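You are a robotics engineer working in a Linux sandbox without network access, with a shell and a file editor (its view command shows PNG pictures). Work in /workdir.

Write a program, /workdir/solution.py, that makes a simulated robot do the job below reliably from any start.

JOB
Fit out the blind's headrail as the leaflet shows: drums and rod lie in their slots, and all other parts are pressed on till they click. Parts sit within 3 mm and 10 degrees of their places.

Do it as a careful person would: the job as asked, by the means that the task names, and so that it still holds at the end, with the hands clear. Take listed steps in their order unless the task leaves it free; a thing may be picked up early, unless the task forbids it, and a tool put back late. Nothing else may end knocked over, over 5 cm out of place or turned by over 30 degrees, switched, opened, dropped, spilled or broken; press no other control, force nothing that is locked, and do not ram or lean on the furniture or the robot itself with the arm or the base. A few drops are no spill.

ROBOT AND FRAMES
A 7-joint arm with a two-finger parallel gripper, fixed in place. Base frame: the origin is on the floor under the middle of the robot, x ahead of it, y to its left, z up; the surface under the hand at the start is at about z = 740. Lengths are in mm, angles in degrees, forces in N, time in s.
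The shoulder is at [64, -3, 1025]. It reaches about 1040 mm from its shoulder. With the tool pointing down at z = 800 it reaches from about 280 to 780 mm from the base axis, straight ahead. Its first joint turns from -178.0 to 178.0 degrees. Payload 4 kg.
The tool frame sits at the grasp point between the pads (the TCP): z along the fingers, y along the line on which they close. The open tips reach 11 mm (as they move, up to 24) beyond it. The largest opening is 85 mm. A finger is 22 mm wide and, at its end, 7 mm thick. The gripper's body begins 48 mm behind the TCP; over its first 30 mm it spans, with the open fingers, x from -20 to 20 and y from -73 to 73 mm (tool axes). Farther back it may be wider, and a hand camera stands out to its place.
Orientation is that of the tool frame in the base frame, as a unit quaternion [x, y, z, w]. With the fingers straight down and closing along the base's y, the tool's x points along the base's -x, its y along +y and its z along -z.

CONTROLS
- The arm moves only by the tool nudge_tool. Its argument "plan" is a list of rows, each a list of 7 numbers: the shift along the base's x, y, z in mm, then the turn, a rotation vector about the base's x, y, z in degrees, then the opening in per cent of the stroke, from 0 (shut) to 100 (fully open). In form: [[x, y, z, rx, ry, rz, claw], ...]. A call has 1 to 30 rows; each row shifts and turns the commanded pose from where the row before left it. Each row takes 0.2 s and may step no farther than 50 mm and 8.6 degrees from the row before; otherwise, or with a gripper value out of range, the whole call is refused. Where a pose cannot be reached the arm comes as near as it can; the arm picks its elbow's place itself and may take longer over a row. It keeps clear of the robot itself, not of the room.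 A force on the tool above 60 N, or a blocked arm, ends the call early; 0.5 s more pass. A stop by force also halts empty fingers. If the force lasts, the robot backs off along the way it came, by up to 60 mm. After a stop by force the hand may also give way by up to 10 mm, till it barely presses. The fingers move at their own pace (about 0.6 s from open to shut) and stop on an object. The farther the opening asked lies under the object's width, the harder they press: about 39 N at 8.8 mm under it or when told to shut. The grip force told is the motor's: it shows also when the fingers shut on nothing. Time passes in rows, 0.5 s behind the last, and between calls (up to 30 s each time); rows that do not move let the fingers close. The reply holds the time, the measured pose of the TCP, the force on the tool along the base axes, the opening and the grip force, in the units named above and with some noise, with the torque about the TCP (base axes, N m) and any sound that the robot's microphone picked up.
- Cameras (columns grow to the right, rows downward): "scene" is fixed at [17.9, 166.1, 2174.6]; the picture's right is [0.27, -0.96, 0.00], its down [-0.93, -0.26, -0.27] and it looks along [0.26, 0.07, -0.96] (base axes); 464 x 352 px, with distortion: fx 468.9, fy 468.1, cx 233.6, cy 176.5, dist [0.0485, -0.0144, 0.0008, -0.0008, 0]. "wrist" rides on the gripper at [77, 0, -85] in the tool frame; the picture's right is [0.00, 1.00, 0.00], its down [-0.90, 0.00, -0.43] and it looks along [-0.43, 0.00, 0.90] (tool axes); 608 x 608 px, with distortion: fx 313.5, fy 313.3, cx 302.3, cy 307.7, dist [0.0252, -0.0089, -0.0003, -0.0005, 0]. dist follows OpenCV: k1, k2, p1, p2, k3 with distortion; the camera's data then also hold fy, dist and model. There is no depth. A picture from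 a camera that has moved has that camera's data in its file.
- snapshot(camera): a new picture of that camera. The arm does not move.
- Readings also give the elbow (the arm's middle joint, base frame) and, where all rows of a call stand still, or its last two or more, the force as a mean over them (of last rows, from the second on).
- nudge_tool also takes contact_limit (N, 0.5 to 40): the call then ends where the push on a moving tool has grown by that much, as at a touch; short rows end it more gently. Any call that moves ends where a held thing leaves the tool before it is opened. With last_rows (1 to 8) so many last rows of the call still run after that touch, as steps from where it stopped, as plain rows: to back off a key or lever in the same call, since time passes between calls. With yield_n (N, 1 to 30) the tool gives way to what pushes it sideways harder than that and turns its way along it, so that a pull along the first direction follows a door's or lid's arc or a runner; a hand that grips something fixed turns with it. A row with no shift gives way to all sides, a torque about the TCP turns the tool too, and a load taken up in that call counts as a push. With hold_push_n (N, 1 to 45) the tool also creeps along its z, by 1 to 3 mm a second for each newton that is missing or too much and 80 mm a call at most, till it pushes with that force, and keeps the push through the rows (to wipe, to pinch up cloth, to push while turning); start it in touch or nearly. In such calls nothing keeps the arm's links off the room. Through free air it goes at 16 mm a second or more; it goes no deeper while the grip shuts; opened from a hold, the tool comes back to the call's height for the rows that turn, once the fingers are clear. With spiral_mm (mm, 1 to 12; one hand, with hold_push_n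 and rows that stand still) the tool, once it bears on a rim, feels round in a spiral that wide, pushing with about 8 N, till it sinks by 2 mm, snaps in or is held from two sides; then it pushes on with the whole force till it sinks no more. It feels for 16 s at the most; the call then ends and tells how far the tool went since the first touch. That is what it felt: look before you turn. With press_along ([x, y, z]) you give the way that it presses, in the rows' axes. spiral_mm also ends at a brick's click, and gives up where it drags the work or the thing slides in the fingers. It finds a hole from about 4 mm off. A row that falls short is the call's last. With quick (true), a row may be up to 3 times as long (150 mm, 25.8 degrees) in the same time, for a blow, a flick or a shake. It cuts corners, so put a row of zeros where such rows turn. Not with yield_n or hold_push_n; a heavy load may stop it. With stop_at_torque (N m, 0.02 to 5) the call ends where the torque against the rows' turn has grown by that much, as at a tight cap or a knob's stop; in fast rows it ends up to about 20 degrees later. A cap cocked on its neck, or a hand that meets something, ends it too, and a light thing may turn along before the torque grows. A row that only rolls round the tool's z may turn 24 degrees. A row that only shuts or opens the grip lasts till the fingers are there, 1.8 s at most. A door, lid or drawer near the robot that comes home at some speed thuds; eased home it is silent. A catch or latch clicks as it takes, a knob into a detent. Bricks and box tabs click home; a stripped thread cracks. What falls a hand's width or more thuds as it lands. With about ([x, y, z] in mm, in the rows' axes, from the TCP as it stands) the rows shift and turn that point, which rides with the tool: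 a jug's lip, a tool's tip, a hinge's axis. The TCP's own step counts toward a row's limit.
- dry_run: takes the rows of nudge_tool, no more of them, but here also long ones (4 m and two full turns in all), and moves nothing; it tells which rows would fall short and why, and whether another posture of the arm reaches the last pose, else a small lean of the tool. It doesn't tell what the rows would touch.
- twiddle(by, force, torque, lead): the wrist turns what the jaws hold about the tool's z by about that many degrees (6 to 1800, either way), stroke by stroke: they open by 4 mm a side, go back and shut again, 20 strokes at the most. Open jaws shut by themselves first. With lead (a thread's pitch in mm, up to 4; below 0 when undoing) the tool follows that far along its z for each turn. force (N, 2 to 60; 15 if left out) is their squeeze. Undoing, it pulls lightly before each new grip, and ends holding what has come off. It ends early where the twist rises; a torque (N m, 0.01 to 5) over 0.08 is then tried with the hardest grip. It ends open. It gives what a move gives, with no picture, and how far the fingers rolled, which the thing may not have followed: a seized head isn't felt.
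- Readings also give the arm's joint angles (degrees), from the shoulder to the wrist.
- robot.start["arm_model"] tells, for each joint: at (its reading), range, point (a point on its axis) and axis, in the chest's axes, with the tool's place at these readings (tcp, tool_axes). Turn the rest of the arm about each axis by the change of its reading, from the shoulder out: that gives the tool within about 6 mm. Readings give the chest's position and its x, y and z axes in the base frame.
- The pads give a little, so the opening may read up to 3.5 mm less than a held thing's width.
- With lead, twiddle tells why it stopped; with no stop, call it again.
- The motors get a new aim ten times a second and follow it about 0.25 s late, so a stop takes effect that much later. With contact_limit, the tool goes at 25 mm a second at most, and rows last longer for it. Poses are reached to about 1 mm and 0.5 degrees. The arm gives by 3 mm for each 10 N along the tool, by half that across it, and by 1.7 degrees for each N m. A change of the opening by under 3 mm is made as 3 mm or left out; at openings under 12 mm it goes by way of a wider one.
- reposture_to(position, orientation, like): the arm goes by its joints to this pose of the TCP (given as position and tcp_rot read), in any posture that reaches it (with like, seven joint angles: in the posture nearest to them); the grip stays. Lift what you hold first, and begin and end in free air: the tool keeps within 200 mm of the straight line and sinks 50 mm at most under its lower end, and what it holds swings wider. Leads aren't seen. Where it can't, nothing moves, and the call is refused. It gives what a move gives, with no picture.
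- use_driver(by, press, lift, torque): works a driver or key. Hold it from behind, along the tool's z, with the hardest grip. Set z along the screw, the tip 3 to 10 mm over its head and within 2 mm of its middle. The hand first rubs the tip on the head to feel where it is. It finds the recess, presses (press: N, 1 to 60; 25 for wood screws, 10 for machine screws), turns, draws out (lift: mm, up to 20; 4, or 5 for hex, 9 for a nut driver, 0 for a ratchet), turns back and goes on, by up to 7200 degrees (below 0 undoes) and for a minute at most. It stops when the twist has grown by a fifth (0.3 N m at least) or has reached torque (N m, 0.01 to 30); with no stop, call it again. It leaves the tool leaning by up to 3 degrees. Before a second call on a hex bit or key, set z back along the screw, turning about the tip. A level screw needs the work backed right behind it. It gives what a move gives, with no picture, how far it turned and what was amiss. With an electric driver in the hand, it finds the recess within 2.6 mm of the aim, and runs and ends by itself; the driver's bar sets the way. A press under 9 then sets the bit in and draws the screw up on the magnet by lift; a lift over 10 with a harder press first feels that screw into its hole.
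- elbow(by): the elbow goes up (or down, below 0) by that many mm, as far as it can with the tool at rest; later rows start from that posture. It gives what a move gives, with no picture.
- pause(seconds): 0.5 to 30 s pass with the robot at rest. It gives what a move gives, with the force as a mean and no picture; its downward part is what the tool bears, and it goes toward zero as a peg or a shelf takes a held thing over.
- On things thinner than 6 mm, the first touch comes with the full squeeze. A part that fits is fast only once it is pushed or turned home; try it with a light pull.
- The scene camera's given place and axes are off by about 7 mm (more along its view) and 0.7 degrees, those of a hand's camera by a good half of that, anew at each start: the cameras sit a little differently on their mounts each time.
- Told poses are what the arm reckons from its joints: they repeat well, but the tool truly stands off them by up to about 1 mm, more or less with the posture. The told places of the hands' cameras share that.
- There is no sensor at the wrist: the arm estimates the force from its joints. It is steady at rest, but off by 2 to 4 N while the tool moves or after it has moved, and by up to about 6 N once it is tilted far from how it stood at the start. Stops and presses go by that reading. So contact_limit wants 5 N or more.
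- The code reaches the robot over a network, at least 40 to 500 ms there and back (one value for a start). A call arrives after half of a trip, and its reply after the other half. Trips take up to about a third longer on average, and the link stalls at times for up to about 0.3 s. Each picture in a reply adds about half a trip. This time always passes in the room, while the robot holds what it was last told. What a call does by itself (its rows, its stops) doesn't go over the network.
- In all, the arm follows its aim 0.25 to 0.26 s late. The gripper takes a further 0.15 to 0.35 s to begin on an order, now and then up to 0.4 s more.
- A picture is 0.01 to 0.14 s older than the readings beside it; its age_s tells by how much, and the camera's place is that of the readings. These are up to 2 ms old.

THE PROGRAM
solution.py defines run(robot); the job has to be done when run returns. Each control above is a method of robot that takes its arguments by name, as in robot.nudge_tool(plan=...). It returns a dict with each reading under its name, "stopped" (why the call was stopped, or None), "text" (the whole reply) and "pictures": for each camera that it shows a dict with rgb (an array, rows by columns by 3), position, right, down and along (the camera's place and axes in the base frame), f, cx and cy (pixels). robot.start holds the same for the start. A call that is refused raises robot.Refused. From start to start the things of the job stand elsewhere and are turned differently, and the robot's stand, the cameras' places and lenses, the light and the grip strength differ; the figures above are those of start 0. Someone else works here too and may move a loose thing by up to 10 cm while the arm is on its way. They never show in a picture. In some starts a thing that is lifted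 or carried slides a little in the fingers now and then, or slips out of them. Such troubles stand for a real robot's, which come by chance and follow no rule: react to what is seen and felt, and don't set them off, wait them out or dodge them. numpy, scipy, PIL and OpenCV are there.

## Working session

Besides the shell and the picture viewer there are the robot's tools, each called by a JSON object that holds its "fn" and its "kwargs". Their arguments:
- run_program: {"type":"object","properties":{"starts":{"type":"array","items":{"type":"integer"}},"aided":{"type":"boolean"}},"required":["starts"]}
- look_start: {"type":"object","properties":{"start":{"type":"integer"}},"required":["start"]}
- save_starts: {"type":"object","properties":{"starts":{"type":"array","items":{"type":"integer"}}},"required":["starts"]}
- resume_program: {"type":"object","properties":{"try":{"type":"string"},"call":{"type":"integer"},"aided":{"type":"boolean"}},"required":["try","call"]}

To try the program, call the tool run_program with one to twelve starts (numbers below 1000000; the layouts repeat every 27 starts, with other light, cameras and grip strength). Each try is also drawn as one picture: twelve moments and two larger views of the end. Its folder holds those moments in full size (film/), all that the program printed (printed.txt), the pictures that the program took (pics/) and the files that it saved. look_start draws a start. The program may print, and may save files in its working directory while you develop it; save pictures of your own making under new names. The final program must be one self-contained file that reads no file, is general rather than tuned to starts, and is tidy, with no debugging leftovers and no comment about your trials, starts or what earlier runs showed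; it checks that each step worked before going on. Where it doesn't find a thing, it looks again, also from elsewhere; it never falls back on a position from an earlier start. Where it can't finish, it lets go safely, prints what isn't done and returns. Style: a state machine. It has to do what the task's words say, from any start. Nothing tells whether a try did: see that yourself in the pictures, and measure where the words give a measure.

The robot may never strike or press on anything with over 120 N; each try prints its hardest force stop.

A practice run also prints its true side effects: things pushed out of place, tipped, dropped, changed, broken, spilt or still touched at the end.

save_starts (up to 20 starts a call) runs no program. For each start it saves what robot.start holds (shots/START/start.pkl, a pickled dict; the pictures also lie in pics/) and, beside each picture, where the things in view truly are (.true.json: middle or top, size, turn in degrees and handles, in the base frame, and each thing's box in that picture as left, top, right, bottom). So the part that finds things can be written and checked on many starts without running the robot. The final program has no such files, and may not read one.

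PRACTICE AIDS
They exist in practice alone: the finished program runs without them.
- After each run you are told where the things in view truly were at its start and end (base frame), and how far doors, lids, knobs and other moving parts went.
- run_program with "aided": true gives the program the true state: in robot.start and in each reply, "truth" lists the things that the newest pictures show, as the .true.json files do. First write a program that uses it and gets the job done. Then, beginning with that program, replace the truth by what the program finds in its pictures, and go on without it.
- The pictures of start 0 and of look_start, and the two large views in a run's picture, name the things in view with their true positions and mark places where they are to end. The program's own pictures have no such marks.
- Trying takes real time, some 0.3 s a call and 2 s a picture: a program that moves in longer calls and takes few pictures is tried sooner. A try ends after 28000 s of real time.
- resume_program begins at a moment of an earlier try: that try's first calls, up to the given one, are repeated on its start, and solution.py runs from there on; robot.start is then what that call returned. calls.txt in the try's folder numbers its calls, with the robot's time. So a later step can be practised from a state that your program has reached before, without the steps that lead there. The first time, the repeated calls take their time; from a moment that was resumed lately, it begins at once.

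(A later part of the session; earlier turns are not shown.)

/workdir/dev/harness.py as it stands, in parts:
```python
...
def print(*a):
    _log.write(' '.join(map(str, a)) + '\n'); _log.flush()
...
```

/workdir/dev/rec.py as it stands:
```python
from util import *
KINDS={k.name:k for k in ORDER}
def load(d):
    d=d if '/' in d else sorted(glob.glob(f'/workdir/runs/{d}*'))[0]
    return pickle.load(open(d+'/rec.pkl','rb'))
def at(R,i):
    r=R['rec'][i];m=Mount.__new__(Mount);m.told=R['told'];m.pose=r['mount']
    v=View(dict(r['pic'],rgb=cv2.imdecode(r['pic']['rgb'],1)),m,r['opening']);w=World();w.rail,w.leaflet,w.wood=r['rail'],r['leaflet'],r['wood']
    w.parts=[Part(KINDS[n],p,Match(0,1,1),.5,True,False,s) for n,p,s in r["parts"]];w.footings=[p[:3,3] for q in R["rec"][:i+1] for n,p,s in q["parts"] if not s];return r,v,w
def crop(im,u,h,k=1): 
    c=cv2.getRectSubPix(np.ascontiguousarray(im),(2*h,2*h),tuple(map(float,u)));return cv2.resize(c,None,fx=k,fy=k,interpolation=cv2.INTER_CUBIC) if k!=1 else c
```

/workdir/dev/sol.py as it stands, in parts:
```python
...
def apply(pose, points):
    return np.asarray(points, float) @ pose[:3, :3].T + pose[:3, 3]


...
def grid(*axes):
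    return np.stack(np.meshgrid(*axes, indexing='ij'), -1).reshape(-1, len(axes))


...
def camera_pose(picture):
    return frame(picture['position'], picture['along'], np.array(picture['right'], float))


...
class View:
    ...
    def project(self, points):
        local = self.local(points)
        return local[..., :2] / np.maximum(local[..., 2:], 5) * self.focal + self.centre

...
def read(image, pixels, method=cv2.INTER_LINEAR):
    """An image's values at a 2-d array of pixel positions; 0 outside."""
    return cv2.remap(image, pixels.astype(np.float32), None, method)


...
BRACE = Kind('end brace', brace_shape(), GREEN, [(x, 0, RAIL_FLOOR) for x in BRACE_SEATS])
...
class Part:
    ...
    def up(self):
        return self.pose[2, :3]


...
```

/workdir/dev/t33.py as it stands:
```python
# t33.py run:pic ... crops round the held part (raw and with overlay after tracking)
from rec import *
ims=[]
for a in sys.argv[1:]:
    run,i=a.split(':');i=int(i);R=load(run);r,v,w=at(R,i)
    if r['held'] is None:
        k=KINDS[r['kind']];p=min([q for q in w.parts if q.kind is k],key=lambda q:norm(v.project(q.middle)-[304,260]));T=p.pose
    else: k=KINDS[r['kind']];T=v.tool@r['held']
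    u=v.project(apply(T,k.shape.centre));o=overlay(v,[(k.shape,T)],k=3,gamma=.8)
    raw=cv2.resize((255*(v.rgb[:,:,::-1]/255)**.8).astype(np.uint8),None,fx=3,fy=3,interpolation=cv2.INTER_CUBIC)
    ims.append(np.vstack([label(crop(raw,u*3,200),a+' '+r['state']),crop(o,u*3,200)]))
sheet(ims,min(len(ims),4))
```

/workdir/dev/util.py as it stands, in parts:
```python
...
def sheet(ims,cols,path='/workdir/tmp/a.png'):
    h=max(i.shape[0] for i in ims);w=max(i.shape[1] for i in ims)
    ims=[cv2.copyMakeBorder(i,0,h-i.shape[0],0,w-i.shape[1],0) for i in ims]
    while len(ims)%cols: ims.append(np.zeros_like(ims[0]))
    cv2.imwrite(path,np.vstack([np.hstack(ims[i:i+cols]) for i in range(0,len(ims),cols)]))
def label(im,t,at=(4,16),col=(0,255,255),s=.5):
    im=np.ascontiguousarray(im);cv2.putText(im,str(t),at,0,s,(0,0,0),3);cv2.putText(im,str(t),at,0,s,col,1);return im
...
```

```bash
cd /workdir/dev; sed -n '1400,2830p' ../runs/022_start128/log.txt | cut -c1-150 | awk '/^  plan|^  study|^[a-z]/{print NR+1399, $0}' | head -90
```

```text
1424   study True valance hook  at [210.8 -104.8 9.7] up [1.0 0.0 0.0] was [1.0 0.0 0.0] moved 0.5 edges 0.69 colour 0.93
1430   plan table axis [0.0 1.0 0.0] lean 25>65 tip [-3.3 0.0 22.7] w9.8 slack 16 flat edges 0.73 path 11
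1457   study True valance hook  at [143.2 -156.9 14.7] up [-0.0 0.0 1.0] was [-0.0 -0.0 1.0] moved 0.6 edges 0.75 colour 0.95
1463   plan seat axis [0.0 1.0 0.0] lean 0>0 tip [2.0 -6.5 2.8] w22.9 slack 16 flat edges 0.79 path 10
1507   study True valance hook  at [339.7 211.1 9.5] up [1.0 0.0 0.0] was [1.0 0.0 0.0] moved 0.5 edges 0.73 colour 0.97
1513   plan table axis [0.0 1.0 0.0] lean 15>15 tip [-4.9 -6.5 8.3] w22.9 slack 16 flat edges 0.71 path 8
1529 valance hook: it touched down too early
1532 valance hook: it slipped out of the fingers
1543   study True valance hook  at [480.0 159.8 9.4] up [1.0 0.0 -0.0] was [1.0 0.0 -0.0] moved 1.4 edges 0.70 colour 0.97
1549   plan table axis [0.0 0.0 -1.0] lean 30>30 tip [-2.1 3.0 14.8] w29.7 slack 16 flat edges 0.60 path 6
1577   study True valance hook  at [351.2 74.9 9.5] up [1.0 -0.0 -0.0] was [1.0 -0.0 0.0] moved 0.4 edges 0.74 colour 0.96
1584   plan table axis [0.0 1.0 0.0] lean 25>65 tip [-3.3 0.0 22.7] w9.8 slack 16 flat edges 0.71 path 11
1596 valance hook: it slipped out of the fingers
1607   study True valance hook  at [444.7 118.9 6.7] up [0.0 0.8 -0.6] was [0.0 0.8 -0.6] moved 0.6 edges 0.64 colour 1.00
1614   plan table axis [-1.0 0.0 0.0] lean 15>15 tip [0.0 -4.5 21.4] w19.8 slack 16 flat edges 0.78 path 10
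1643   study True valance hook  at [141.6 -149.7 6.9] up [-0.0 0.8 -0.6] was [0.0 0.8 -0.6] moved 0.5 edges 0.66 colour 0.98
1649   plan table axis [1.0 0.0 0.0] lean 0>0 tip [0.0 -7.5 21.4] w19.8 slack 16 flat edges 0.71 path 4
1676   study True valance hook  at [141.9 -149.9 6.9] up [-0.0 0.8 -0.6] was [-0.0 0.8 -0.6] moved 0.0 edges 0.64 colour 0.99
1682   plan table axis [1.0 0.0 0.0] lean 0>0 tip [0.0 -7.5 21.4] w19.8 slack 16 flat edges 0.75 path 4
1709   study True valance hook  at [141.8 -149.8 6.9] up [-0.0 0.8 -0.6] was [-0.0 0.8 -0.6] moved 0.3 edges 0.67 colour 0.98
1715   plan table axis [1.0 0.0 0.0] lean 0>0 tip [0.0 -7.5 21.4] w19.8 slack 16 flat edges 0.71 path 4
1743   study True valance hook  at [142.0 -149.2 6.9] up [-0.0 0.8 -0.6] was [-0.0 0.8 -0.6] moved 0.2 edges 0.64 colour 0.99
1749   plan table axis [1.0 0.0 0.0] lean 0>0 tip [0.0 -7.5 21.4] w19.8 slack 16 flat edges 0.76 path 4
1776   study True valance hook  at [141.8 -149.7 6.9] up [-0.0 0.8 -0.6] was [-0.0 0.8 -0.6] moved 0.5 edges 0.67 colour 0.99
1782   plan table axis [1.0 0.0 0.0] lean 0>0 tip [0.0 -7.5 21.4] w19.8 slack 16 flat edges 0.75 path 4
1810   study True valance hook  at [142.0 -150.4 6.9] up [-0.0 0.8 -0.6] was [-0.0 0.8 -0.6] moved 0.5 edges 0.67 colour 0.98
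1816   plan table axis [1.0 0.0 0.0] lean 0>0 tip [0.0 -7.5 21.4] w19.8 slack 16 flat edges 0.75 path 4
1843   study True valance hook  at [142.0 -149.4 6.9] up [-0.0 0.8 -0.6] was [-0.0 0.8 -0.6] moved 0.5 edges 0.67 colour 0.98
1849   plan table axis [1.0 0.0 0.0] lean 0>0 tip [0.0 -7.5 21.4] w19.8 slack 16 flat edges 0.75 path 4
1877   study True valance hook  at [142.0 -150.0 6.9] up [-0.0 0.8 -0.6] was [-0.0 0.8 -0.6] moved 0.4 edges 0.67 colour 0.99
1883   plan table axis [1.0 0.0 0.0] lean 0>0 tip [0.0 -7.5 21.4] w19.8 slack 16 flat edges 0.74 path 4
1911   study True valance hook  at [141.6 -150.0 6.9] up [-0.0 0.8 -0.6] was [-0.0 0.8 -0.6] moved 0.6 edges 0.66 colour 0.99
1917   plan table axis [1.0 0.0 0.0] lean 0>0 tip [0.0 -7.5 21.4] w19.8 slack 16 flat edges 0.74 path 4
1945   study True valance hook  at [141.8 -149.6 6.9] up [-0.0 0.8 -0.6] was [-0.0 0.8 -0.6] moved 0.3 edges 0.67 colour 0.98
1951   plan table axis [1.0 0.0 0.0] lean 0>0 tip [0.0 -7.5 21.4] w19.8 slack 16 flat edges 0.75 path 4
1978   study True valance hook  at [141.7 -150.0 6.9] up [-0.0 0.8 -0.6] was [-0.0 0.8 -0.6] moved 0.5 edges 0.67 colour 0.98
1984   plan table axis [1.0 0.0 0.0] lean 0>0 tip [0.0 -7.5 21.4] w19.8 slack 16 flat edges 0.71 path 4
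2012   study True valance hook  at [141.8 -150.2 6.9] up [-0.0 0.8 -0.6] was [-0.0 0.8 -0.6] moved 0.3 edges 0.65 colour 0.99
2018   plan table axis [1.0 0.0 0.0] lean 0>0 tip [0.0 -7.5 21.4] w19.8 slack 16 flat edges 0.77 path 4
2045   study True valance hook  at [142.2 -149.6 6.9] up [-0.0 0.8 -0.6] was [-0.0 0.8 -0.6] moved 0.0 edges 0.66 colour 0.98
2051   plan table axis [1.0 0.0 0.0] lean 0>0 tip [0.0 -7.5 21.4] w19.8 slack 16 flat edges 0.75 path 4
2078   study True valance hook  at [141.8 -150.0 6.9] up [-0.0 0.8 -0.6] was [0.0 0.8 -0.6] moved 0.3 edges 0.67 colour 0.98
2084   plan table axis [1.0 0.0 0.0] lean 0>0 tip [0.0 -7.5 21.4] w19.8 slack 16 flat edges 0.77 path 4
2111   study True valance hook  at [141.3 -149.9 6.9] up [-0.0 0.8 -0.6] was [-0.0 0.8 -0.6] moved 0.3 edges 0.64 colour 0.98
2117   plan table axis [1.0 0.0 0.0] lean 0>0 tip [0.0 -7.5 21.4] w19.8 slack 16 flat edges 0.74 path 4
2144   study True valance hook  at [141.6 -150.0 6.9] up [-0.0 0.8 -0.6] was [-0.0 0.8 -0.6] moved 0.6 edges 0.65 colour 0.98
2150   plan table axis [1.0 0.0 0.0] lean 0>0 tip [0.0 -7.5 21.4] w19.8 slack 16 flat edges 0.73 path 4
2177   study True valance hook  at [141.3 -149.8 6.9] up [-0.0 0.8 -0.6] was [-0.0 0.8 -0.6] moved 0.4 edges 0.67 colour 0.99
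2183   plan table axis [1.0 0.0 0.0] lean 0>0 tip [0.0 -7.5 21.4] w19.8 slack 16 flat edges 0.76 path 4
2210   study True valance hook  at [141.1 -149.5 6.9] up [-0.0 0.8 -0.6] was [-0.0 0.8 -0.6] moved 0.3 edges 0.66 colour 0.98
2216   plan table axis [1.0 0.0 0.0] lean 0>0 tip [0.0 -7.5 21.4] w19.8 slack 16 flat edges 0.75 path 4
2244   study True valance hook  at [140.8 -150.6 6.9] up [-0.0 0.8 -0.6] was [-0.0 0.8 -0.6] moved 0.5 edges 0.65 colour 0.99
2250   plan table axis [1.0 0.0 0.0] lean 0>0 tip [0.0 -7.5 21.4] w19.8 slack 16 flat edges 0.73 path 4
2278   study True valance hook  at [141.0 -149.7 6.9] up [-0.0 0.8 -0.6] was [-0.0 0.8 -0.6] moved 0.2 edges 0.66 colour 0.99
2284   plan table axis [1.0 0.0 0.0] lean 0>0 tip [0.0 -7.5 21.4] w19.8 slack 16 flat edges 0.72 path 4
2312   study True valance hook  at [142.2 -150.1 6.9] up [-0.0 0.8 -0.6] was [-0.0 0.8 -0.6] moved 0.4 edges 0.64 colour 0.99
2318   plan table axis [1.0 0.0 0.0] lean 0>0 tip [0.0 -7.5 21.4] w19.8 slack 16 flat edges 0.80 path 4
2345   study True valance hook  at [142.3 -149.3 6.9] up [-0.0 0.8 -0.6] was [-0.0 0.8 -0.6] moved 0.2 edges 0.65 colour 0.98
2351   plan table axis [1.0 0.0 0.0] lean 0>0 tip [0.0 -7.5 21.4] w19.8 slack 16 flat edges 0.75 path 4
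2378   study True valance hook  at [141.7 -150.5 6.9] up [-0.0 0.8 -0.6] was [-0.0 0.8 -0.6] moved 0.2 edges 0.65 colour 0.98
2384   plan table axis [1.0 0.0 0.0] lean 0>0 tip [0.0 -7.5 21.4] w19.8 slack 16 flat edges 0.78 path 4
2412   study True valance hook  at [141.8 -150.0 6.9] up [-0.0 0.8 -0.6] was [-0.0 0.8 -0.6] moved 0.3 edges 0.64 colour 0.99
2418   plan table axis [1.0 0.0 0.0] lean 0>0 tip [0.0 -7.5 21.4] w19.8 slack 16 flat edges 0.80 path 4
2446   study True valance hook  at [141.9 -149.9 6.9] up [-0.0 0.8 -0.6] was [-0.0 0.8 -0.6] moved 0.3 edges 0.67 colour 0.99
2452   plan table axis [1.0 0.0 0.0] lean 0>0 tip [0.0 -7.5 21.4] w19.8 slack 16 flat edges 0.74 path 4
2480   study True valance hook  at [141.9 -149.9 6.9] up [-0.0 0.8 -0.6] was [-0.0 0.8 -0.6] moved 0.5 edges 0.65 colour 0.99
2486   plan table axis [1.0 0.0 0.0] lean 0>0 tip [0.0 -7.5 21.4] w19.8 slack 16 flat edges 0.75 path 4
2513   study True valance hook  at [141.5 -149.4 6.9] up [-0.0 0.8 -0.6] was [-0.0 0.8 -0.6] moved 0.4 edges 0.65 colour 0.98
2519   plan table axis [1.0 0.0 0.0] lean 0>0 tip [0.0 -7.5 21.4] w19.8 slack 16 flat edges 0.78 path 4
2546   study True valance hook  at [141.8 -150.3 6.9] up [-0.0 0.8 -0.6] was [-0.0 0.8 -0.6] moved 0.4 edges 0.64 colour 0.99
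2552   plan table axis [1.0 0.0 0.0] lean 0>0 tip [0.0 -7.5 21.4] w19.8 slack 16 flat edges 0.74 path 4
2579   study True valance hook  at [141.9 -149.4 6.9] up [-0.0 0.8 -0.6] was [-0.0 0.8 -0.6] moved 0.3 edges 0.66 colour 0.99
2585   plan table axis [1.0 0.0 0.0] lean 0>0 tip [0.0 -7.5 21.4] w19.8 slack 16 flat edges 0.71 path 4
2613   study True valance hook  at [141.4 -149.8 6.9] up [-0.0 0.8 -0.6] was [-0.0 0.8 -0.6] moved 0.1 edges 0.64 colour 0.99
2619   plan table axis [1.0 0.0 0.0] lean 0>0 tip [0.0 -7.5 21.4] w19.8 slack 16 flat edges 0.70 path 4
2646   study True valance hook  at [141.2 -150.2 6.9] up [-0.0 0.8 -0.6] was [0.0 0.8 -0.6] moved 0.1 edges 0.66 colour 0.99
2652   plan table axis [1.0 0.0 0.0] lean 0>0 tip [0.0 -7.5 21.4] w19.8 slack 16 flat edges 0.74 path 4
2680   study True valance hook  at [141.0 -150.1 6.9] up [-0.0 0.8 -0.6] was [0.0 0.8 -0.6] moved 0.3 edges 0.66 colour 0.99
2686   plan table axis [1.0 0.0 0.0] lean 0>0 tip [0.0 -7.5 21.4] w19.8 slack 16 flat edges 0.75 path 4
2714   study True valance hook  at [141.5 -149.9 6.9] up [-0.0 0.8 -0.6] was [-0.0 0.8 -0.6] moved 0.3 edges 0.66 colour 0.99
2720   plan table axis [1.0 0.0 0.0] lean 0>0 tip [0.0 -7.5 21.4] w19.8 slack 16 flat edges 0.76 path 4
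2747   study True valance hook  at [141.6 -149.9 6.9] up [-0.0 0.8 -0.6] was [-0.0 0.8 -0.6] moved 0.4 edges 0.65 colour 0.99
2753   plan table axis [1.0 0.0 0.0] lean 0>0 tip [0.0 -7.5 21.4] w19.8 slack 16 flat edges 0.76 path 4
2781   study True valance hook  at [142.1 -149.9 6.9] up [-0.0 0.8 -0.6] was [0.0 0.8 -0.6] moved 0.4 edges 0.66 colour 0.99
2787   plan table axis [1.0 0.0 0.0] lean 0>0 tip [0.0 -7.5 21.4] w19.8 slack 16 flat edges 0.80 path 4
2800 valance hook: there is no place to set it down
```

```bash
cd /workdir/dev; grep -n "heard\|^INSERT\|^VERIFY" ../runs/022_start128/log.txt | cut -c1-130 | tail -32; sed -n 1330,1400p ../runs/022_start128/log.txt | cut -c1-135 | sed 's/stopped in row.*/STOP/' | head -50
```

```text
334:VERIFY t=540 tilt gear (-222, 0, 18)
412:INSERT t=651 cord lock (223.5, 0, 18)
421:    287 [0.0 0.0 -2.0 0.0 0.0 0.0] c0 -> [529.7 240.8 793.1] F[-5.5 -3.1 16.2] o32.0  heard: snap
426:VERIFY t=673 cord lock (223.5, 0, 18)
504:INSERT t=776 ladder drum (-155, 0, 26.2)
511:VERIFY t=787 ladder drum (-155, 0, 26.2)
552:INSERT t=832 ladder drum (0, 0, 26.2)
559:VERIFY t=843 ladder drum (0, 0, 26.2)
594:INSERT t=882 ladder drum (155, 0, 26.2)
602:VERIFY t=894 ladder drum (155, 0, 26.2)
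640:INSERT t=944 tilt rod (-12.5, 0, 36.5)
647:VERIFY t=954 tilt rod (-12.5, 0, 36.5)
740:INSERT t=1110 drum clip (-155, 0, 35.3)
748:    508 [0.0 0.0 -2.0 0.0 0.0 0.0] c0 -> [261.7 511.0 821.5] F[-1.7 -4.3 16.9] o12.0  heard: snap
753:VERIFY t=1129 drum clip (-155, 0, 35.3)
826:INSERT t=1223 drum clip (0, 0, 35.3)
835:    568 [0.0 0.0 -2.0 0.0 0.0 0.0] c0 -> [372.7 399.7 821.2] F[-2.8 -4.7 17.2] o12.0  heard: snap
840:VERIFY t=1244 drum clip (0, 0, 35.3)
952:INSERT t=1383 drum clip (155, 0, 35.3)
972:    667 [0.0 0.0 -2.0 0.0 0.0 0.0] c0 -> [480.1 292.1 821.4] F[-4.0 -4.8 14.4] o12.0  heard: snap
977:VERIFY t=1415 drum clip (155, 0, 35.3)
1055:INSERT t=1509 end brace (-269, 0, 18)
1063:    732 [0.0 0.0 -2.0 0.0 0.0 0.0] c0 -> [180.5 589.2 802.3] F[-3.3 -6.3 17.4] o14.0  heard: snap
1068:VERIFY t=1530 end brace (-269, 0, 18)
1143:INSERT t=1640 end brace (269, 0, 18)
1179:INSERT t=1678 end brace (269, 0, 18)
1255:INSERT t=1750 end brace (269, 0, 18)
1337:INSERT t=1841 end brace (269, 0, 18)
1414:VERIFY t=1930 end brace (269, 0, 18)
1482:INSERT t=2012 valance hook (-195, -26.8, 38.8)
1489:    1042 [0.0 0.0 -2.0 0.0 0.0 0.0] c0 -> [211.4 512.5 804.5] F[-1.9 -5.9 18.0] o22.8  heard: snap
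1494:VERIFY t=2030 valance hook (-195, -26.8, 38.8)
  track [1.7 -0.0 1.2 -0.0 2.8 -0.1] edges 0.78 colour 0.80
LINE_UP t=1837 end brace (269, 0, 18)
    924 [0.0 -0.2 0.0 0.1 -0.1 -0.0] c0 -> [562.1 209.1 869.7] F[0.0 -2.1 2.0] o14.0 
    925 [-0.0 -0.0 -19.6 0.0 -0.0 -0.0] c0 -> [561.8 208.9 850.2] F[0.1 -2.1 0.5] o14.0 
    pic 185
  track [1.9 0.1 1.0 -0.2 2.8 -0.3] edges 0.74 colour 0.80
  rail [-0.5 -0.2 -0.7 0.0 0.0 -0.1]
INSERT t=1841 end brace (269, 0, 18)
    927 [-0.4 0.2 0.0 -0.0 0.0 -0.0] c0 -> [561.9 208.9 850.5] F[0.2 -2.1 0.5] o14.0 
    928 [-0.1 0.1 -32.6 -0.1 0.0 -0.0] c0 -> [561.8 208.9 842.0] F[-1.3 -1.2 2.2] o14.0 STOP
    929 [0.0 0.0 0.0 0.0 0.0 0.0] c0 -> [561.8 208.9 842.0] F[-1.1 -1.2 1.9] o14.0 
    930 [0.0 0.0 5.0 0.0 0.0 0.0] c0 -> [561.5 209.0 846.8] F[-0.5 -1.3 -2.2] o14.0 
    pic 186
  track [1.6 0.1 1.3 -0.1 2.7 -0.2] edges 0.74 colour 0.80
    932 [-0.8 -0.3 0.0 -0.2 0.1 -0.0] c0 -> [561.0 208.5 846.8] F[-2.4 -2.0 -1.5] o14.0 
    933 [-0.0 0.0 -29.2 0.1 -0.1 -0.0] c0 -> [561.1 208.3 842.0] F[-0.6 -0.7 0.5] o14.0 STOP
    934 [0.0 0.0 0.0 0.0 0.0 0.0] c0 -> [561.2 208.4 842.0] F[-0.5 -0.6 0.2] o14.0 
    935 [0.0 0.0 5.0 0.0 0.0 0.0] c0 -> [561.3 208.4 846.8] F[-2.5 -1.4 -2.0] o14.0 
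    pic 187
  track [2.0 -0.1 0.9 0.1 3.1 -0.2] edges 0.75 colour 0.79
    937 [0.8 1.4 0.0 0.0 -0.0 -0.1] c0 -> [561.0 210.5 846.7] F[0.7 -2.8 -0.8] o14.0 
    938 [0.3 -0.2 -29.2 0.0 -0.0 -0.0] c0 -> [561.5 209.7 842.0] F[-0.3 -0.7 1.0] o14.0 STOP
    939 [0.0 0.0 0.0 0.0 0.0 0.0] c0 -> [561.5 209.8 842.0] F[0.2 -0.1 -0.9] o14.0 
    940 [0.0 0.0 5.0 0.0 0.0 0.0] c0 -> [562.0 209.8 846.9] F[-1.4 -0.8 -1.0] o14.0 
    pic 188
  track [1.6 0.0 1.4 -0.0 2.8 -0.2] edges 0.74 colour 0.80
    942 [-1.3 -1.7 0.0 0.0 -0.0 -0.1] c0 -> [560.9 208.2 846.9] F[-1.6 -1.2 -0.3] o14.0 
    943 [-0.2 -0.0 -29.3 0.0 -0.0 -0.0] c0 -> [560.7 208.0 841.5] F[-2.0 -0.5 1.9] o14.0 STOP
    944 [0.0 0.0 0.0 0.0 0.0 0.0] c0 -> [560.8 208.0 841.7] F[-2.2 -0.7 1.7] o14.0 
    945 [0.0 0.0 5.0 0.0 0.0 0.0] c0 -> [560.9 208.6 846.8] F[0.3 -0.2 -2.3] o14.0 
    pic 189
  track [2.0 0.1 0.8 -0.1 3.1 -0.2] edges 0.75 colour 0.79
    947 [-0.0 1.7 0.0 0.1 -0.1 -0.1] c0 -> [560.3 209.9 846.7] F[-1.5 -0.9 -0.3] o14.0 
    948 [0.1 -0.0 -28.9 0.0 -0.0 0.1] c0 -> [560.4 210.2 842.0] F[-0.7 -1.0 2.4] o14.0 STOP
    949 [0.0 0.0 0.0 0.0 0.0 0.0] c0 -> [560.4 210.2 842.0] F[-0.5 -0.8 1.9] o14.0 
    950 [0.0 0.0 5.0 0.0 0.0 0.0] c0 -> [560.3 209.8 846.8] F[-0.4 -1.1 -0.7] o14.0 
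    pic 190
  track [2.4 -0.4 0.4 0.5 3.1 -0.4] edges 0.78 colour 0.79
    952 [1.8 -1.6 0.0 0.0 -0.0 0.4] c0 -> [562.3 208.9 847.0] F[-2.2 -1.4 -2.1] o14.0 
    953 [-0.0 -0.1 -29.3 0.0 -0.0 -0.0] c0 -> [562.3 208.8 841.9] F[-1.2 -1.5 1.5] o14.0 STOP
    954 [0.0 0.0 0.0 0.0 0.0 0.0] c0 -> [562.4 208.8 841.9] F[-1.2 -1.3 1.4] o14.0 
    955 [0.0 0.0 5.0 0.0 0.0 0.0] c0 -> [562.3 208.7 846.7] F[0.6 -2.6 -0.3] o14.0 
    pic 191
  track [1.7 -0.0 1.1 -0.0 2.8 -0.2] edges 0.76 colour 0.80
    957 [0.3 1.5 0.0 0.0 -0.0 -0.1] c0 -> [562.6 209.4 846.4] F[-0.8 -2.3 0.0] o14.0 
    958 [-0.0 0.3 -29.0 0.0 -0.0 -0.0] c0 -> [562.2 209.9 841.9] F[-0.3 -1.1 2.5] o14.0 STOP
    959 [0.0 0.0 0.0 0.0 0.0 0.0] c0 -> [562.4 209.8 841.9] F[-0.1 -1.0 2.5] o14.0 
    960 [0.0 0.0 5.0 0.0 0.0 0.0] c0 -> [562.7 210.1 846.8] F[0.0 0.3 -1.6] o14.0 
    pic 192
  track [2.1 0.0 1.0 -0.0 3.3 -0.2] edges 0.74 colour 0.80
```

```bash
cd /workdir/dev; sed -n '1104,1134p;1392,1420p' ../runs/022_start128/log.txt | cut -c1-135 | sed 's/stopped in row.*/STOP/'; sed -n '1056,1064p' ../runs/022_start128/log.txt | cut -c1-135; python3 - <<'E'
from rec import *
R=load('022_start128')
for i in (149,150,151,152,154,156,180,183,195,196):
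    print(i,R['rec'][i]['state'],[(t['centre'],t['yaw'],t['tilt'],t['foot_top_z']) for t in R['rec'][i]['truth'] if 'brace' in t['name']])
E
python3 t33.py 022_start128:153 022_start128:155 022_start128:156 022_start128:185
```

```text
    759 [0.2 -0.1 -70.8 -0.0 0.1 -0.0] c0 -> [109.3 656.3 766.3] F[-3.2 0.1 -1.3] o50.0 
    760 [-0.0 -0.0 -7.3 -0.1 -0.1 -0.0] c0 -> [109.1 656.6 760.1] F[-2.0 0.0 1.1] o50.0 
    761 [0.0 0.0 0.0 0.0 0.0 0.0] c77 -> [109.3 656.8 759.6] F[-3.2 -0.4 1.2] o66.0 
    762 [0.0 0.0 10.0 0.0 0.0 0.0] c77 -> [109.6 656.6 769.5] F[-1.6 -1.0 -4.1] o66.0 
    763 [0.0 0.0 59.8 0.0 0.0 0.0] c77 -> [109.2 655.7 829.4] F[-3.2 0.2 -2.3] o66.0 
    pic 150
CHOOSE t=1592 end brace (269, 0, 18)
EXAMINE t=1592 end brace (269, 0, 18)
    765 [13.2 -41.3 30.7 -59.8 30.9 45.1] c77 -> [121.5 614.7 859.8] F[-0.1 -0.2 0.4] o66.0 
    pic 151
    767 [-55.4 7.3 -14.4 20.9 17.5 -90.2] c77 -> [66.2 622.1 845.7] F[-1.5 -1.3 -2.5] o66.0 
    pic 152
  study True end brace  at [-365.6 14.2 24.0] up [-0.0 0.0 1.0] was [-0.0 -0.0 1.0] moved 0.5 edges 0.74 colour 0.95
CHOOSE t=1602 end brace (269, 0, 18)
APPROACH t=1602 end brace (269, 0, 18)
    769 [0.0 0.0 0.0 0.0 0.0 0.0] c35 -> [66.2 622.1 845.7] F[-1.4 -1.2 -2.4] o30.0 
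    770 repo -> [-32.0 781.4 903.0] F[-1.9 -0.8 -1.9] o30.0 
    771 repo -> [122.9 667.7 837.0] F[0.3 -0.9 -0.2] o30.0 
    pic 153
  plan seat axis [-1.0 -0.0 0.0] lean 0>0 tip [0.0 0.0 22.1] w13.8 slack 16 flat edges 0.81 path 21
GRASP t=1614 end brace (269, 0, 18)
    773 [-0.5 0.7 0.0 0.0 -0.0 -0.1] c35 -> [122.7 667.8 837.2] F[0.3 -1.0 -0.3] o30.0 
    774 [0.1 0.3 -20.5 0.0 -0.0 -0.0] c35 -> [122.4 669.2 817.1] F[-0.4 -0.4 0.0] o30.0 
    775 [0.2 -0.2 -30.8 0.0 -0.0 -0.0] c35 -> [122.7 669.0 786.1] F[-0.9 -1.7 2.6] o30.0 
    776 [0.0 0.0 0.0 0.0 0.0 0.0] c0 -> [122.7 669.1 786.5] F[-0.9 -1.7 2.6] o14.0 
    777 [0.0 0.0 3.0 0.0 0.0 0.0] c0 -> [122.7 668.8 789.6] F[-0.1 -0.8 0.4] o14.0 
    778 [0.0 0.0 3.0 0.0 0.0 0.0] c0 -> [122.8 669.0 792.4] F[-1.0 0.1 -0.3] o14.0 
    779 [0.0 0.0 71.0 0.0 0.0 0.0] c0 -> [122.8 669.0 863.6] F[-1.6 -2.1 -2.9] o14.0 
CARRY t=1624 end brace (269, 0, 18)
    780 [235.7 -247.1 18.0 0.0 0.0 -142.2] c0 -> [358.3 421.6 881.0] F[0.9 1.0 -0.1] o14.0 
    781 [203.2 -213.0 -11.0 0.0 -0.0 -122.6] c0 -> [559.9 209.7 868.8] F[-1.1 -0.9 1.8] o14.0 
    972 [-1.4 -0.2 0.0 0.2 -0.2 -0.2] c0 -> [560.1 207.5 847.2] F[-0.6 -0.1 -0.3] o14.0 
    973 [-0.1 -0.0 -29.2 -0.1 0.1 0.1] c0 -> [559.6 207.9 817.2] F[-0.2 -0.6 3.1] o14.0 
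    974 [0.0 -0.1 -14.8 -0.1 0.1 0.1] c0 -> [560.4 207.4 804.1] F[-1.8 -1.1 3.6] o14.0 
    975 [0.0 0.0 -2.0 0.0 0.0 0.0] c0 -> [560.5 207.5 804.0] F[-2.9 -1.3 7.6] o14.0 
    976 [0.0 0.0 -2.0 0.0 0.0 0.0] c0 -> [560.6 207.6 804.0] F[-4.1 -1.7 11.2] o14.0 
    977 [0.0 0.0 -2.0 0.0 0.0 0.0] c0 -> [560.6 207.6 804.0] F[-5.4 -2.2 14.7] o14.0 
    978 [0.0 0.0 -2.0 0.0 0.0 0.0] c0 -> [560.7 207.6 804.0] F[-6.5 -2.7 18.2] o14.0 
    979 [0.0 0.0 -2.0 0.0 0.0 0.0] c0 -> [560.7 207.6 804.0] F[-7.6 -3.1 21.7] o14.0 
    980 [0.0 0.0 -2.0 0.0 0.0 0.0] c0 -> [560.7 207.6 803.9] F[-7.5 -2.4 24.6] o14.0 
    981 [0.0 0.0 -2.0 0.0 0.0 0.0] c0 -> [560.7 207.6 803.9] F[-7.6 -3.4 27.7] o14.0 
    982 [0.0 0.0 -2.0 0.0 0.0 0.0] c0 -> [560.8 207.6 803.8] F[-9.0 -3.9 31.1] o14.0 
    983 [0.0 0.0 -2.0 0.0 0.0 0.0] c0 -> [560.8 207.7 803.4] F[-9.9 -4.1 34.4] o14.0 
    984 [0.0 0.0 -2.0 0.0 0.0 0.0] c0 -> [561.2 207.9 801.8] F[-9.7 -4.0 34.5] o14.0 
    985 [0.0 0.0 -2.0 0.0 0.0 0.0] c0 -> [561.5 208.5 799.8] F[-9.0 -4.7 33.5] o14.0 
    986 [0.0 0.0 -2.0 0.0 0.0 0.0] c0 -> [561.9 208.6 798.4] F[-8.6 -3.4 34.8] o14.0 
    987 [0.0 0.0 18.3 0.0 0.0 0.0] c0 -> [561.2 208.4 798.0] F[0.8 0.8 3.4] o14.0 
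    988 [0.0 0.0 8.0 0.0 0.0 0.0] c0 -> [561.0 208.5 802.8] F[2.0 0.7 0.8] o14.0 STOP
    989 [0.0 0.0 0.0 0.0 0.0 0.0] c0 -> [561.0 208.5 802.8] F[2.1 0.8 0.9] o14.0 
    990 [0.0 0.0 0.0 0.0 0.0 0.0] c23 -> [559.8 207.1 802.6] F[0.5 0.8 -0.2] o20.0 
    991 [0.0 0.0 10.0 0.0 0.0 0.0] c23 -> [559.8 207.4 813.0] F[-2.7 -1.2 -0.1] o20.0 
    992 [0.0 0.0 39.2 0.0 0.0 0.0] c23 -> [560.3 207.9 851.9] F[-0.7 -1.4 -0.9] o20.0 
  cpu 7
VERIFY t=1930 end brace (269, 0, 18)
    pic 195
  rail [-0.5 -0.7 -0.8 0.0 0.0 -0.1]
  verify [2.1 1.4 -0.9 2.5 -3.1 0.2] support 0.87 102
CHOOSE t=1930 end brace (269, 0, 18)
EXAMINE t=1930 valance hook (-195, -26.8, 38.8)
    994 [-136.4 -45.7 4.7 -8.6 12.7 -20.2] c23 -> [424.0 161.8 856.6] F[-0.8 -0.8 0.1] o20.0 
    725 [-0.2 -0.2 0.0 0.1 0.0 0.0] c0 -> [181.1 588.8 848.0] F[-1.0 -0.7 0.7] o14.0 
    726 [-0.1 -0.0 -32.1 -0.0 0.0 0.0] c0 -> [180.9 589.0 815.5] F[-1.7 0.3 0.7] o14.0 
    727 [-0.0 -0.1 -14.9 0.0 0.0 0.0] c0 -> [180.7 589.1 803.6] F[-2.4 -1.4 4.1] o14.0 
    728 [0.0 0.0 -2.0 0.0 0.0 0.0] c0 -> [180.7 589.4 803.5] F[-2.5 -2.5 7.3] o14.0 
    729 [0.0 0.0 -2.0 0.0 0.0 0.0] c0 -> [180.7 589.5 803.5] F[-3.6 -3.4 10.3] o14.0 
    730 [0.0 0.0 -2.0 0.0 0.0 0.0] c0 -> [180.6 589.5 803.4] F[-4.0 -4.5 13.2] o14.0 
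    731 [0.0 0.0 -2.0 0.0 0.0 0.0] c0 -> [180.6 589.6 803.3] F[-4.2 -5.7 16.3] o14.0 
    732 [0.0 0.0 -2.0 0.0 0.0 0.0] c0 -> [180.5 589.2 802.3] F[-3.3 -6.3 17.4] o14.0  heard: snap
    733 [0.0 0.0 8.7 0.0 0.0 0.0] c0 -> [180.5 589.2 802.3] F[-2.4 -1.3 5.0] o14.0 
149 carry [([181.0, 590.0, 782.0], -45.0, 0, [758.0, 806.0]), ([125.0, 669.0, 840.0], -140.0, 176, [815.0, 864.0])]
150 set_down [([181.0, 590.0, 782.0], -45.0, 0, [758.0, 806.0]), ([123.0, 668.0, 764.0], -140.0, 180, [740.0, 788.0])]
151 examine [([181.0, 590.0, 782.0], -45.0, 0, [758.0, 806.0]), ([123.0, 668.0, 764.0], -140.0, 180, [740.0, 788.0])]
152 examine [([181.0, 590.0, 782.0], -45.0, 0, [758.0, 806.0]), ([123.0, 668.0, 764.0], -140.0, 180, [740.0, 788.0])]
154 carry [([181.0, 590.0, 782.0], -45.0, 0, [758.0, 806.0]), ([560.0, 210.0, 847.0], -45.0, 180, [823.0, 871.0])]
156 insert [([181.0, 590.0, 782.0], -45.0, 0, [758.0, 806.0]), ([561.0, 209.0, 793.0], -45.0, 180, [769.0, 817.0])]
180 set_down []
183 approach []
195 verify [([181.0, 590.0, 782.0], -45.0, 0, [758.0, 806.0]), ([562.0, 210.0, 782.0], -45.0, 180, [758.0, 806.0])]
196 examine [([181.0, 590.0, 782.0], -45.0, 0, [758.0, 806.0]), ([562.0, 210.0, 782.0], -45.0, 180, [758.0, 806.0])]
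```

View /workdir/tmp/a.png

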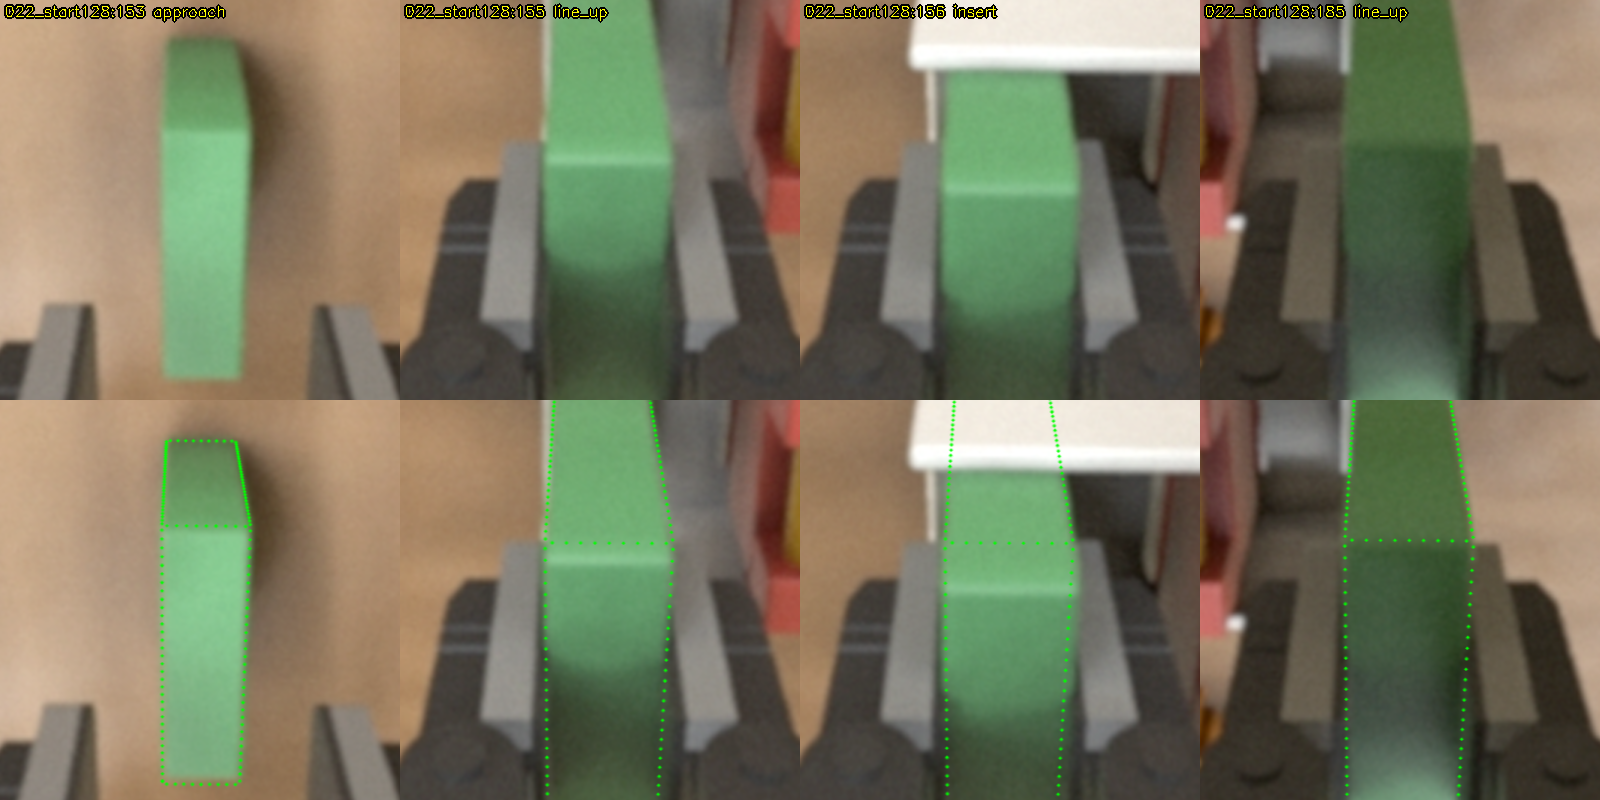

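```bash
cd /workdir/dev; cat t34.py; cat > t46.py <<'E'
# collect brace examine pairs from the aided runs
from rec import *
out=[]
for d in sorted(glob.glob('/workdir/runs/0[12]*')):
    if not os.path.exists(d+'/rec.pkl'): continue
    R=load(d); rec=R['rec']
    for i in range(len(rec)-2):
        if rec[i]['state']=='examine' and rec[i]['kind']=='end brace' and rec[i+1]['state'] in('examine','approach') and rec[i-1]['state']!='examine':
            j=i+1+(rec[i+1]['state']=='examine')
            if rec[j]['state']!='approach' or not rec[j]['truth']: continue
            r,v,w=at(R,j); ps=[p for p in w.parts if p.kind is BRACE and not p.seat]
            if not ps: continue
            p=min(ps,key=lambda p:norm((p.middle-v.tool[:3,3])[:2]))
            nxt=[t['tilt'] for k in range(j,min(j+6,len(rec))) if rec[k]['state'] in('set_down','carry') for t in rec[k]['truth'] or [] if 'brace' in t['name'] and norm(np.subtract(t['centre'],rec[k]['pic']['position']))<190 and not (t['centre'][2]==782)]
            keep=dict(R,rec=[rec[k] for k in range(i,j+1)])
            out.append((os.path.basename(d),i,keep,p.pose,nxt[:2])); print(out[-1][0],i,j-i,p.up.round(1),nxt[:2])
pickle.dump(out,open('/workdir/tmp/braces.pkl','wb'))
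E
python3 t46.py | awk '{printf "%s | ", $0} END{print ""}' | fold -w 3000
```

```text
from rec import *
ims=[]
for d in sorted(glob.glob('/workdir/runs/'+sys.argv[1]+'*')):
    R=load(d);rec=R['rec']
    for i,r in enumerate(rec):
        if r['kind']=='end brace' and r['state']=='line_up' and rec[i+1]['state']=='verify':
            r,v,w=at(R,i);T=v.tool@r['held'];c=min(apply(T,[[0,-24.8,47.5],[0,24.8,47.5]]),key=lambda p:norm(p-v.eye))
            ims.append(label(crop((255*(v.rgb[:,:,::-1]/255)**.8).astype(np.uint8),v.project(c),40,3),d[-3:]+':%d'%i))
sheet(ims,7)
016_start0 126 1 [ 1. -0. -0.] [0, 0] | 016_start0 130 1 [-0. -0.  1.] [0] | 016_start0 135 1 [ 1. -0. -0.] [1, 0] | 016_start0 139 1 [-0.  0.  1.] [0] | 018_start2 100 1 [ 1. -0.  0.] [90, 90] | 018_start2 104 1 [ 1. -0.  0.] [1, 0] | 018_start2 108 1 [-0.  0.  1.] [0] | 018_start2 113 1 [ 1. -0. -0.] [0, 0] | 018_start2 117 1 [ 0. -0.  1.] [0] | 019_start109 102 1 [ 1. -0.  0.] [0, 0] | 019_start109 106 1 [-0.  0.  1.] [0] | 019_start109 111 1 [ 1.  0. -0.] [0, 0] | 019_start109 115 1 [0. 0. 1.] [0] | 019_start111 130 1 [ 1.  0. -0.] [0, 0] | 019_start111 134 1 [-0.  0.  1.] [0] | 019_start111 139 1 [ 1. -0. -0.] [1, 0] | 019_start111 143 1 [-0.  0.  1.] [0] | 019_start112 142 1 [1. 0. 0.] [90, 90] | 019_start112 146 1 [1. 0. 0.] [1, 0] | 019_start112 150 1 [-0.  0.  1.] [1] | 019_start112 155 1 [ 1. -0.  0.] [0, 0] | 019_start112 159 1 [-0.  0.  1.] [0] | 019_start113 114 1 [ 1. -0. -0.] [0, 0] | 019_start113 118 1 [ 0. -0.  1.] [0] | 019_start113 123 1 [ 1.  0. -0.] [1, 0] | 019_start113 127 1 [0. 0. 1.] [0] | 019_start115 105 1 [ 1. -0.  0.] [180, 180] | 019_start115 109 1 [-0. -1.  0.] [90, 90] | 019_start115 113 2 [ 1.  0. -0.] [0, 0] | 019_start115 118 1 [-0.  0.  1.] [0, 0] | 019_start115 127 1 [-0.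 -1. -0.] [0, 0] | 019_start115 131 1 [ 0. -0.  1.] [0] | 019_start116 93 1 [ 1.  0. -0.] [90, 90] | 019_start116 97 1 [ 1. -0.  0.] [0, 0] | 019_start116 101 1 [0. 0. 1.] [0] | 019_start116 106 1 [ 1.  0. -0.] [0, 0] | 019_start116 110 1 [-0.  0.  1.] [0] | 019_start117 117 1 [ 1. -0.  0.] [0, 0] | 019_start117 121 1 [-0. -0.  1.] [0] | 019_start117 127 1 [ 1. -0. -0.] [0, 0] | 019_start117 131 1 [ 0. -0.  1.] [0] | 021_start119 297 2 [ 1. -0.  0.] [90, 90] | 021_start119 302 2 [1. 0. 0.] [0, 0] | 021_start119 307 2 [-0. -0.  1.] [0] | 021_start119 313 2 [ 1.  0. -0.] [0, 0] | 021_start119 318 2 [-0.  0.  1.] [0] | 021_start119 323 2 [ 0. -0.  1.] [1, 0] | 021_start119 328 2 [-0.  0.  1.] [0] | 022_start122 131 2 [ 1. -0. -0.] [0, 0] | 022_start122 136 2 [-0.  0.  1.] [0] | 022_start122 142 2 [1. 0. 0.] [0, 0] | 022_start122 147 2 [-0. -0.  1.] [0] | 022_start123 117 2 [ 1.  0. -0.] [0, 0] | 022_start123 122 2 [-0.  0.  1.] [1] | 022_start123 128 2 [ 1.  0. -0.] [0, 0] | 022_start123 133 2 [ 0. -0.  1.] [0] | 022_start124 135 2 [ 0. -0.  1.] [0] | 022_start124 141 2 [ 1. -0. -0.] [179] | 022_start124 151 2 [ 0. -1. -0.] [0, 0] | 022_start124 156 2 [ 0. -0.  1.] [0] | 022_start125 159 2 [1. 0. 0.] [90, 90] | 022_start125 164 2 [1. 0. 0.] [0, 0] | 022_start125 169 2 [-0. -0.  1.] [0] | 022_start125 175 2 [ 1. -0. -0.] [0, 0] | 022_start125 180 2 [-0. -0.  1.] [0] | 022_start126 143 2 [ 1.  0. -0.] [0, 0] | 022_start126 148 2 [ 0. -0.  1.] [0] | 022_start126 154 2 [ 1. -0.  0.] [90, 90] | 022_start126 159 2 [ 1. -0.  0.] [0, 0] | 022_start126 164 2 [0. 0. 1.] [0] | 022_start127 137 2 [ 1.  0. -0.] [90, 90] | 022_start127 142 2 [1. 0. 0.] [0, 0] | 022_start127 147 2 [-0.  0.  1.] [0] | 022_start127 153 2 [ 1.  0. -0.] [0, 0] | 022_start127 158 2 
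[-0.  0.  1.] [0] | 022_start128 135 2 [ 1. -0. -0.] [4, 0] | 022_start128 140 2 [-0.  0.  1.] [0] | 022_start128 146 2 [1. 0. 0.] [176, 180] | 022_start128 151 2 [-0.  0.  1.] [180, 177] | 022_start129 133 2 [1. 0. 0.] [0, 0] | 022_start129 138 2 [-0.  0.  1.] [0] | 022_start129 144 2 [ 1.  0. -0.] [3, 0] | 022_start129 149 2 [ 0. -0.  1.] [0] | 
```

```bash
cd /workdir/dev; cat > t47.py <<'E'
from rec import *
D=pickle.load(open('/workdir/tmp/braces.pkl','rb'));ims=[]
sel=[d for d in D if abs(d[3][2,0])>.9 and d[0].startswith('022')]
for name,i,R,pose,nxt in [d for d in sel if d[4][0]>170]+[d for d in sel if d[4][0]<10][:4]:
    s=np.sign(pose[2,0]); col=[]
    for k in range(len(R['rec'])):
        r,v,w=at(R,k); K=5
        P=grid([6.9*s],np.arange(-32,32,1/K),np.arange(55,-9,-1/K)).reshape(64*K,64*K,3).transpose(1,0,2)
        im=read(np.ascontiguousarray(v.rgb[:,:,::-1]),v.project(apply(pose,P)),cv2.INTER_CUBIC)
        col.append(label((255*(im/255)**.8).astype(np.uint8),f'{name[-3:]}:{i+k} {nxt[0]}'))
    ims.append(np.vstack(col))
sheet(ims,6)
E
python3 t47.py
```

```text
(no output)
```

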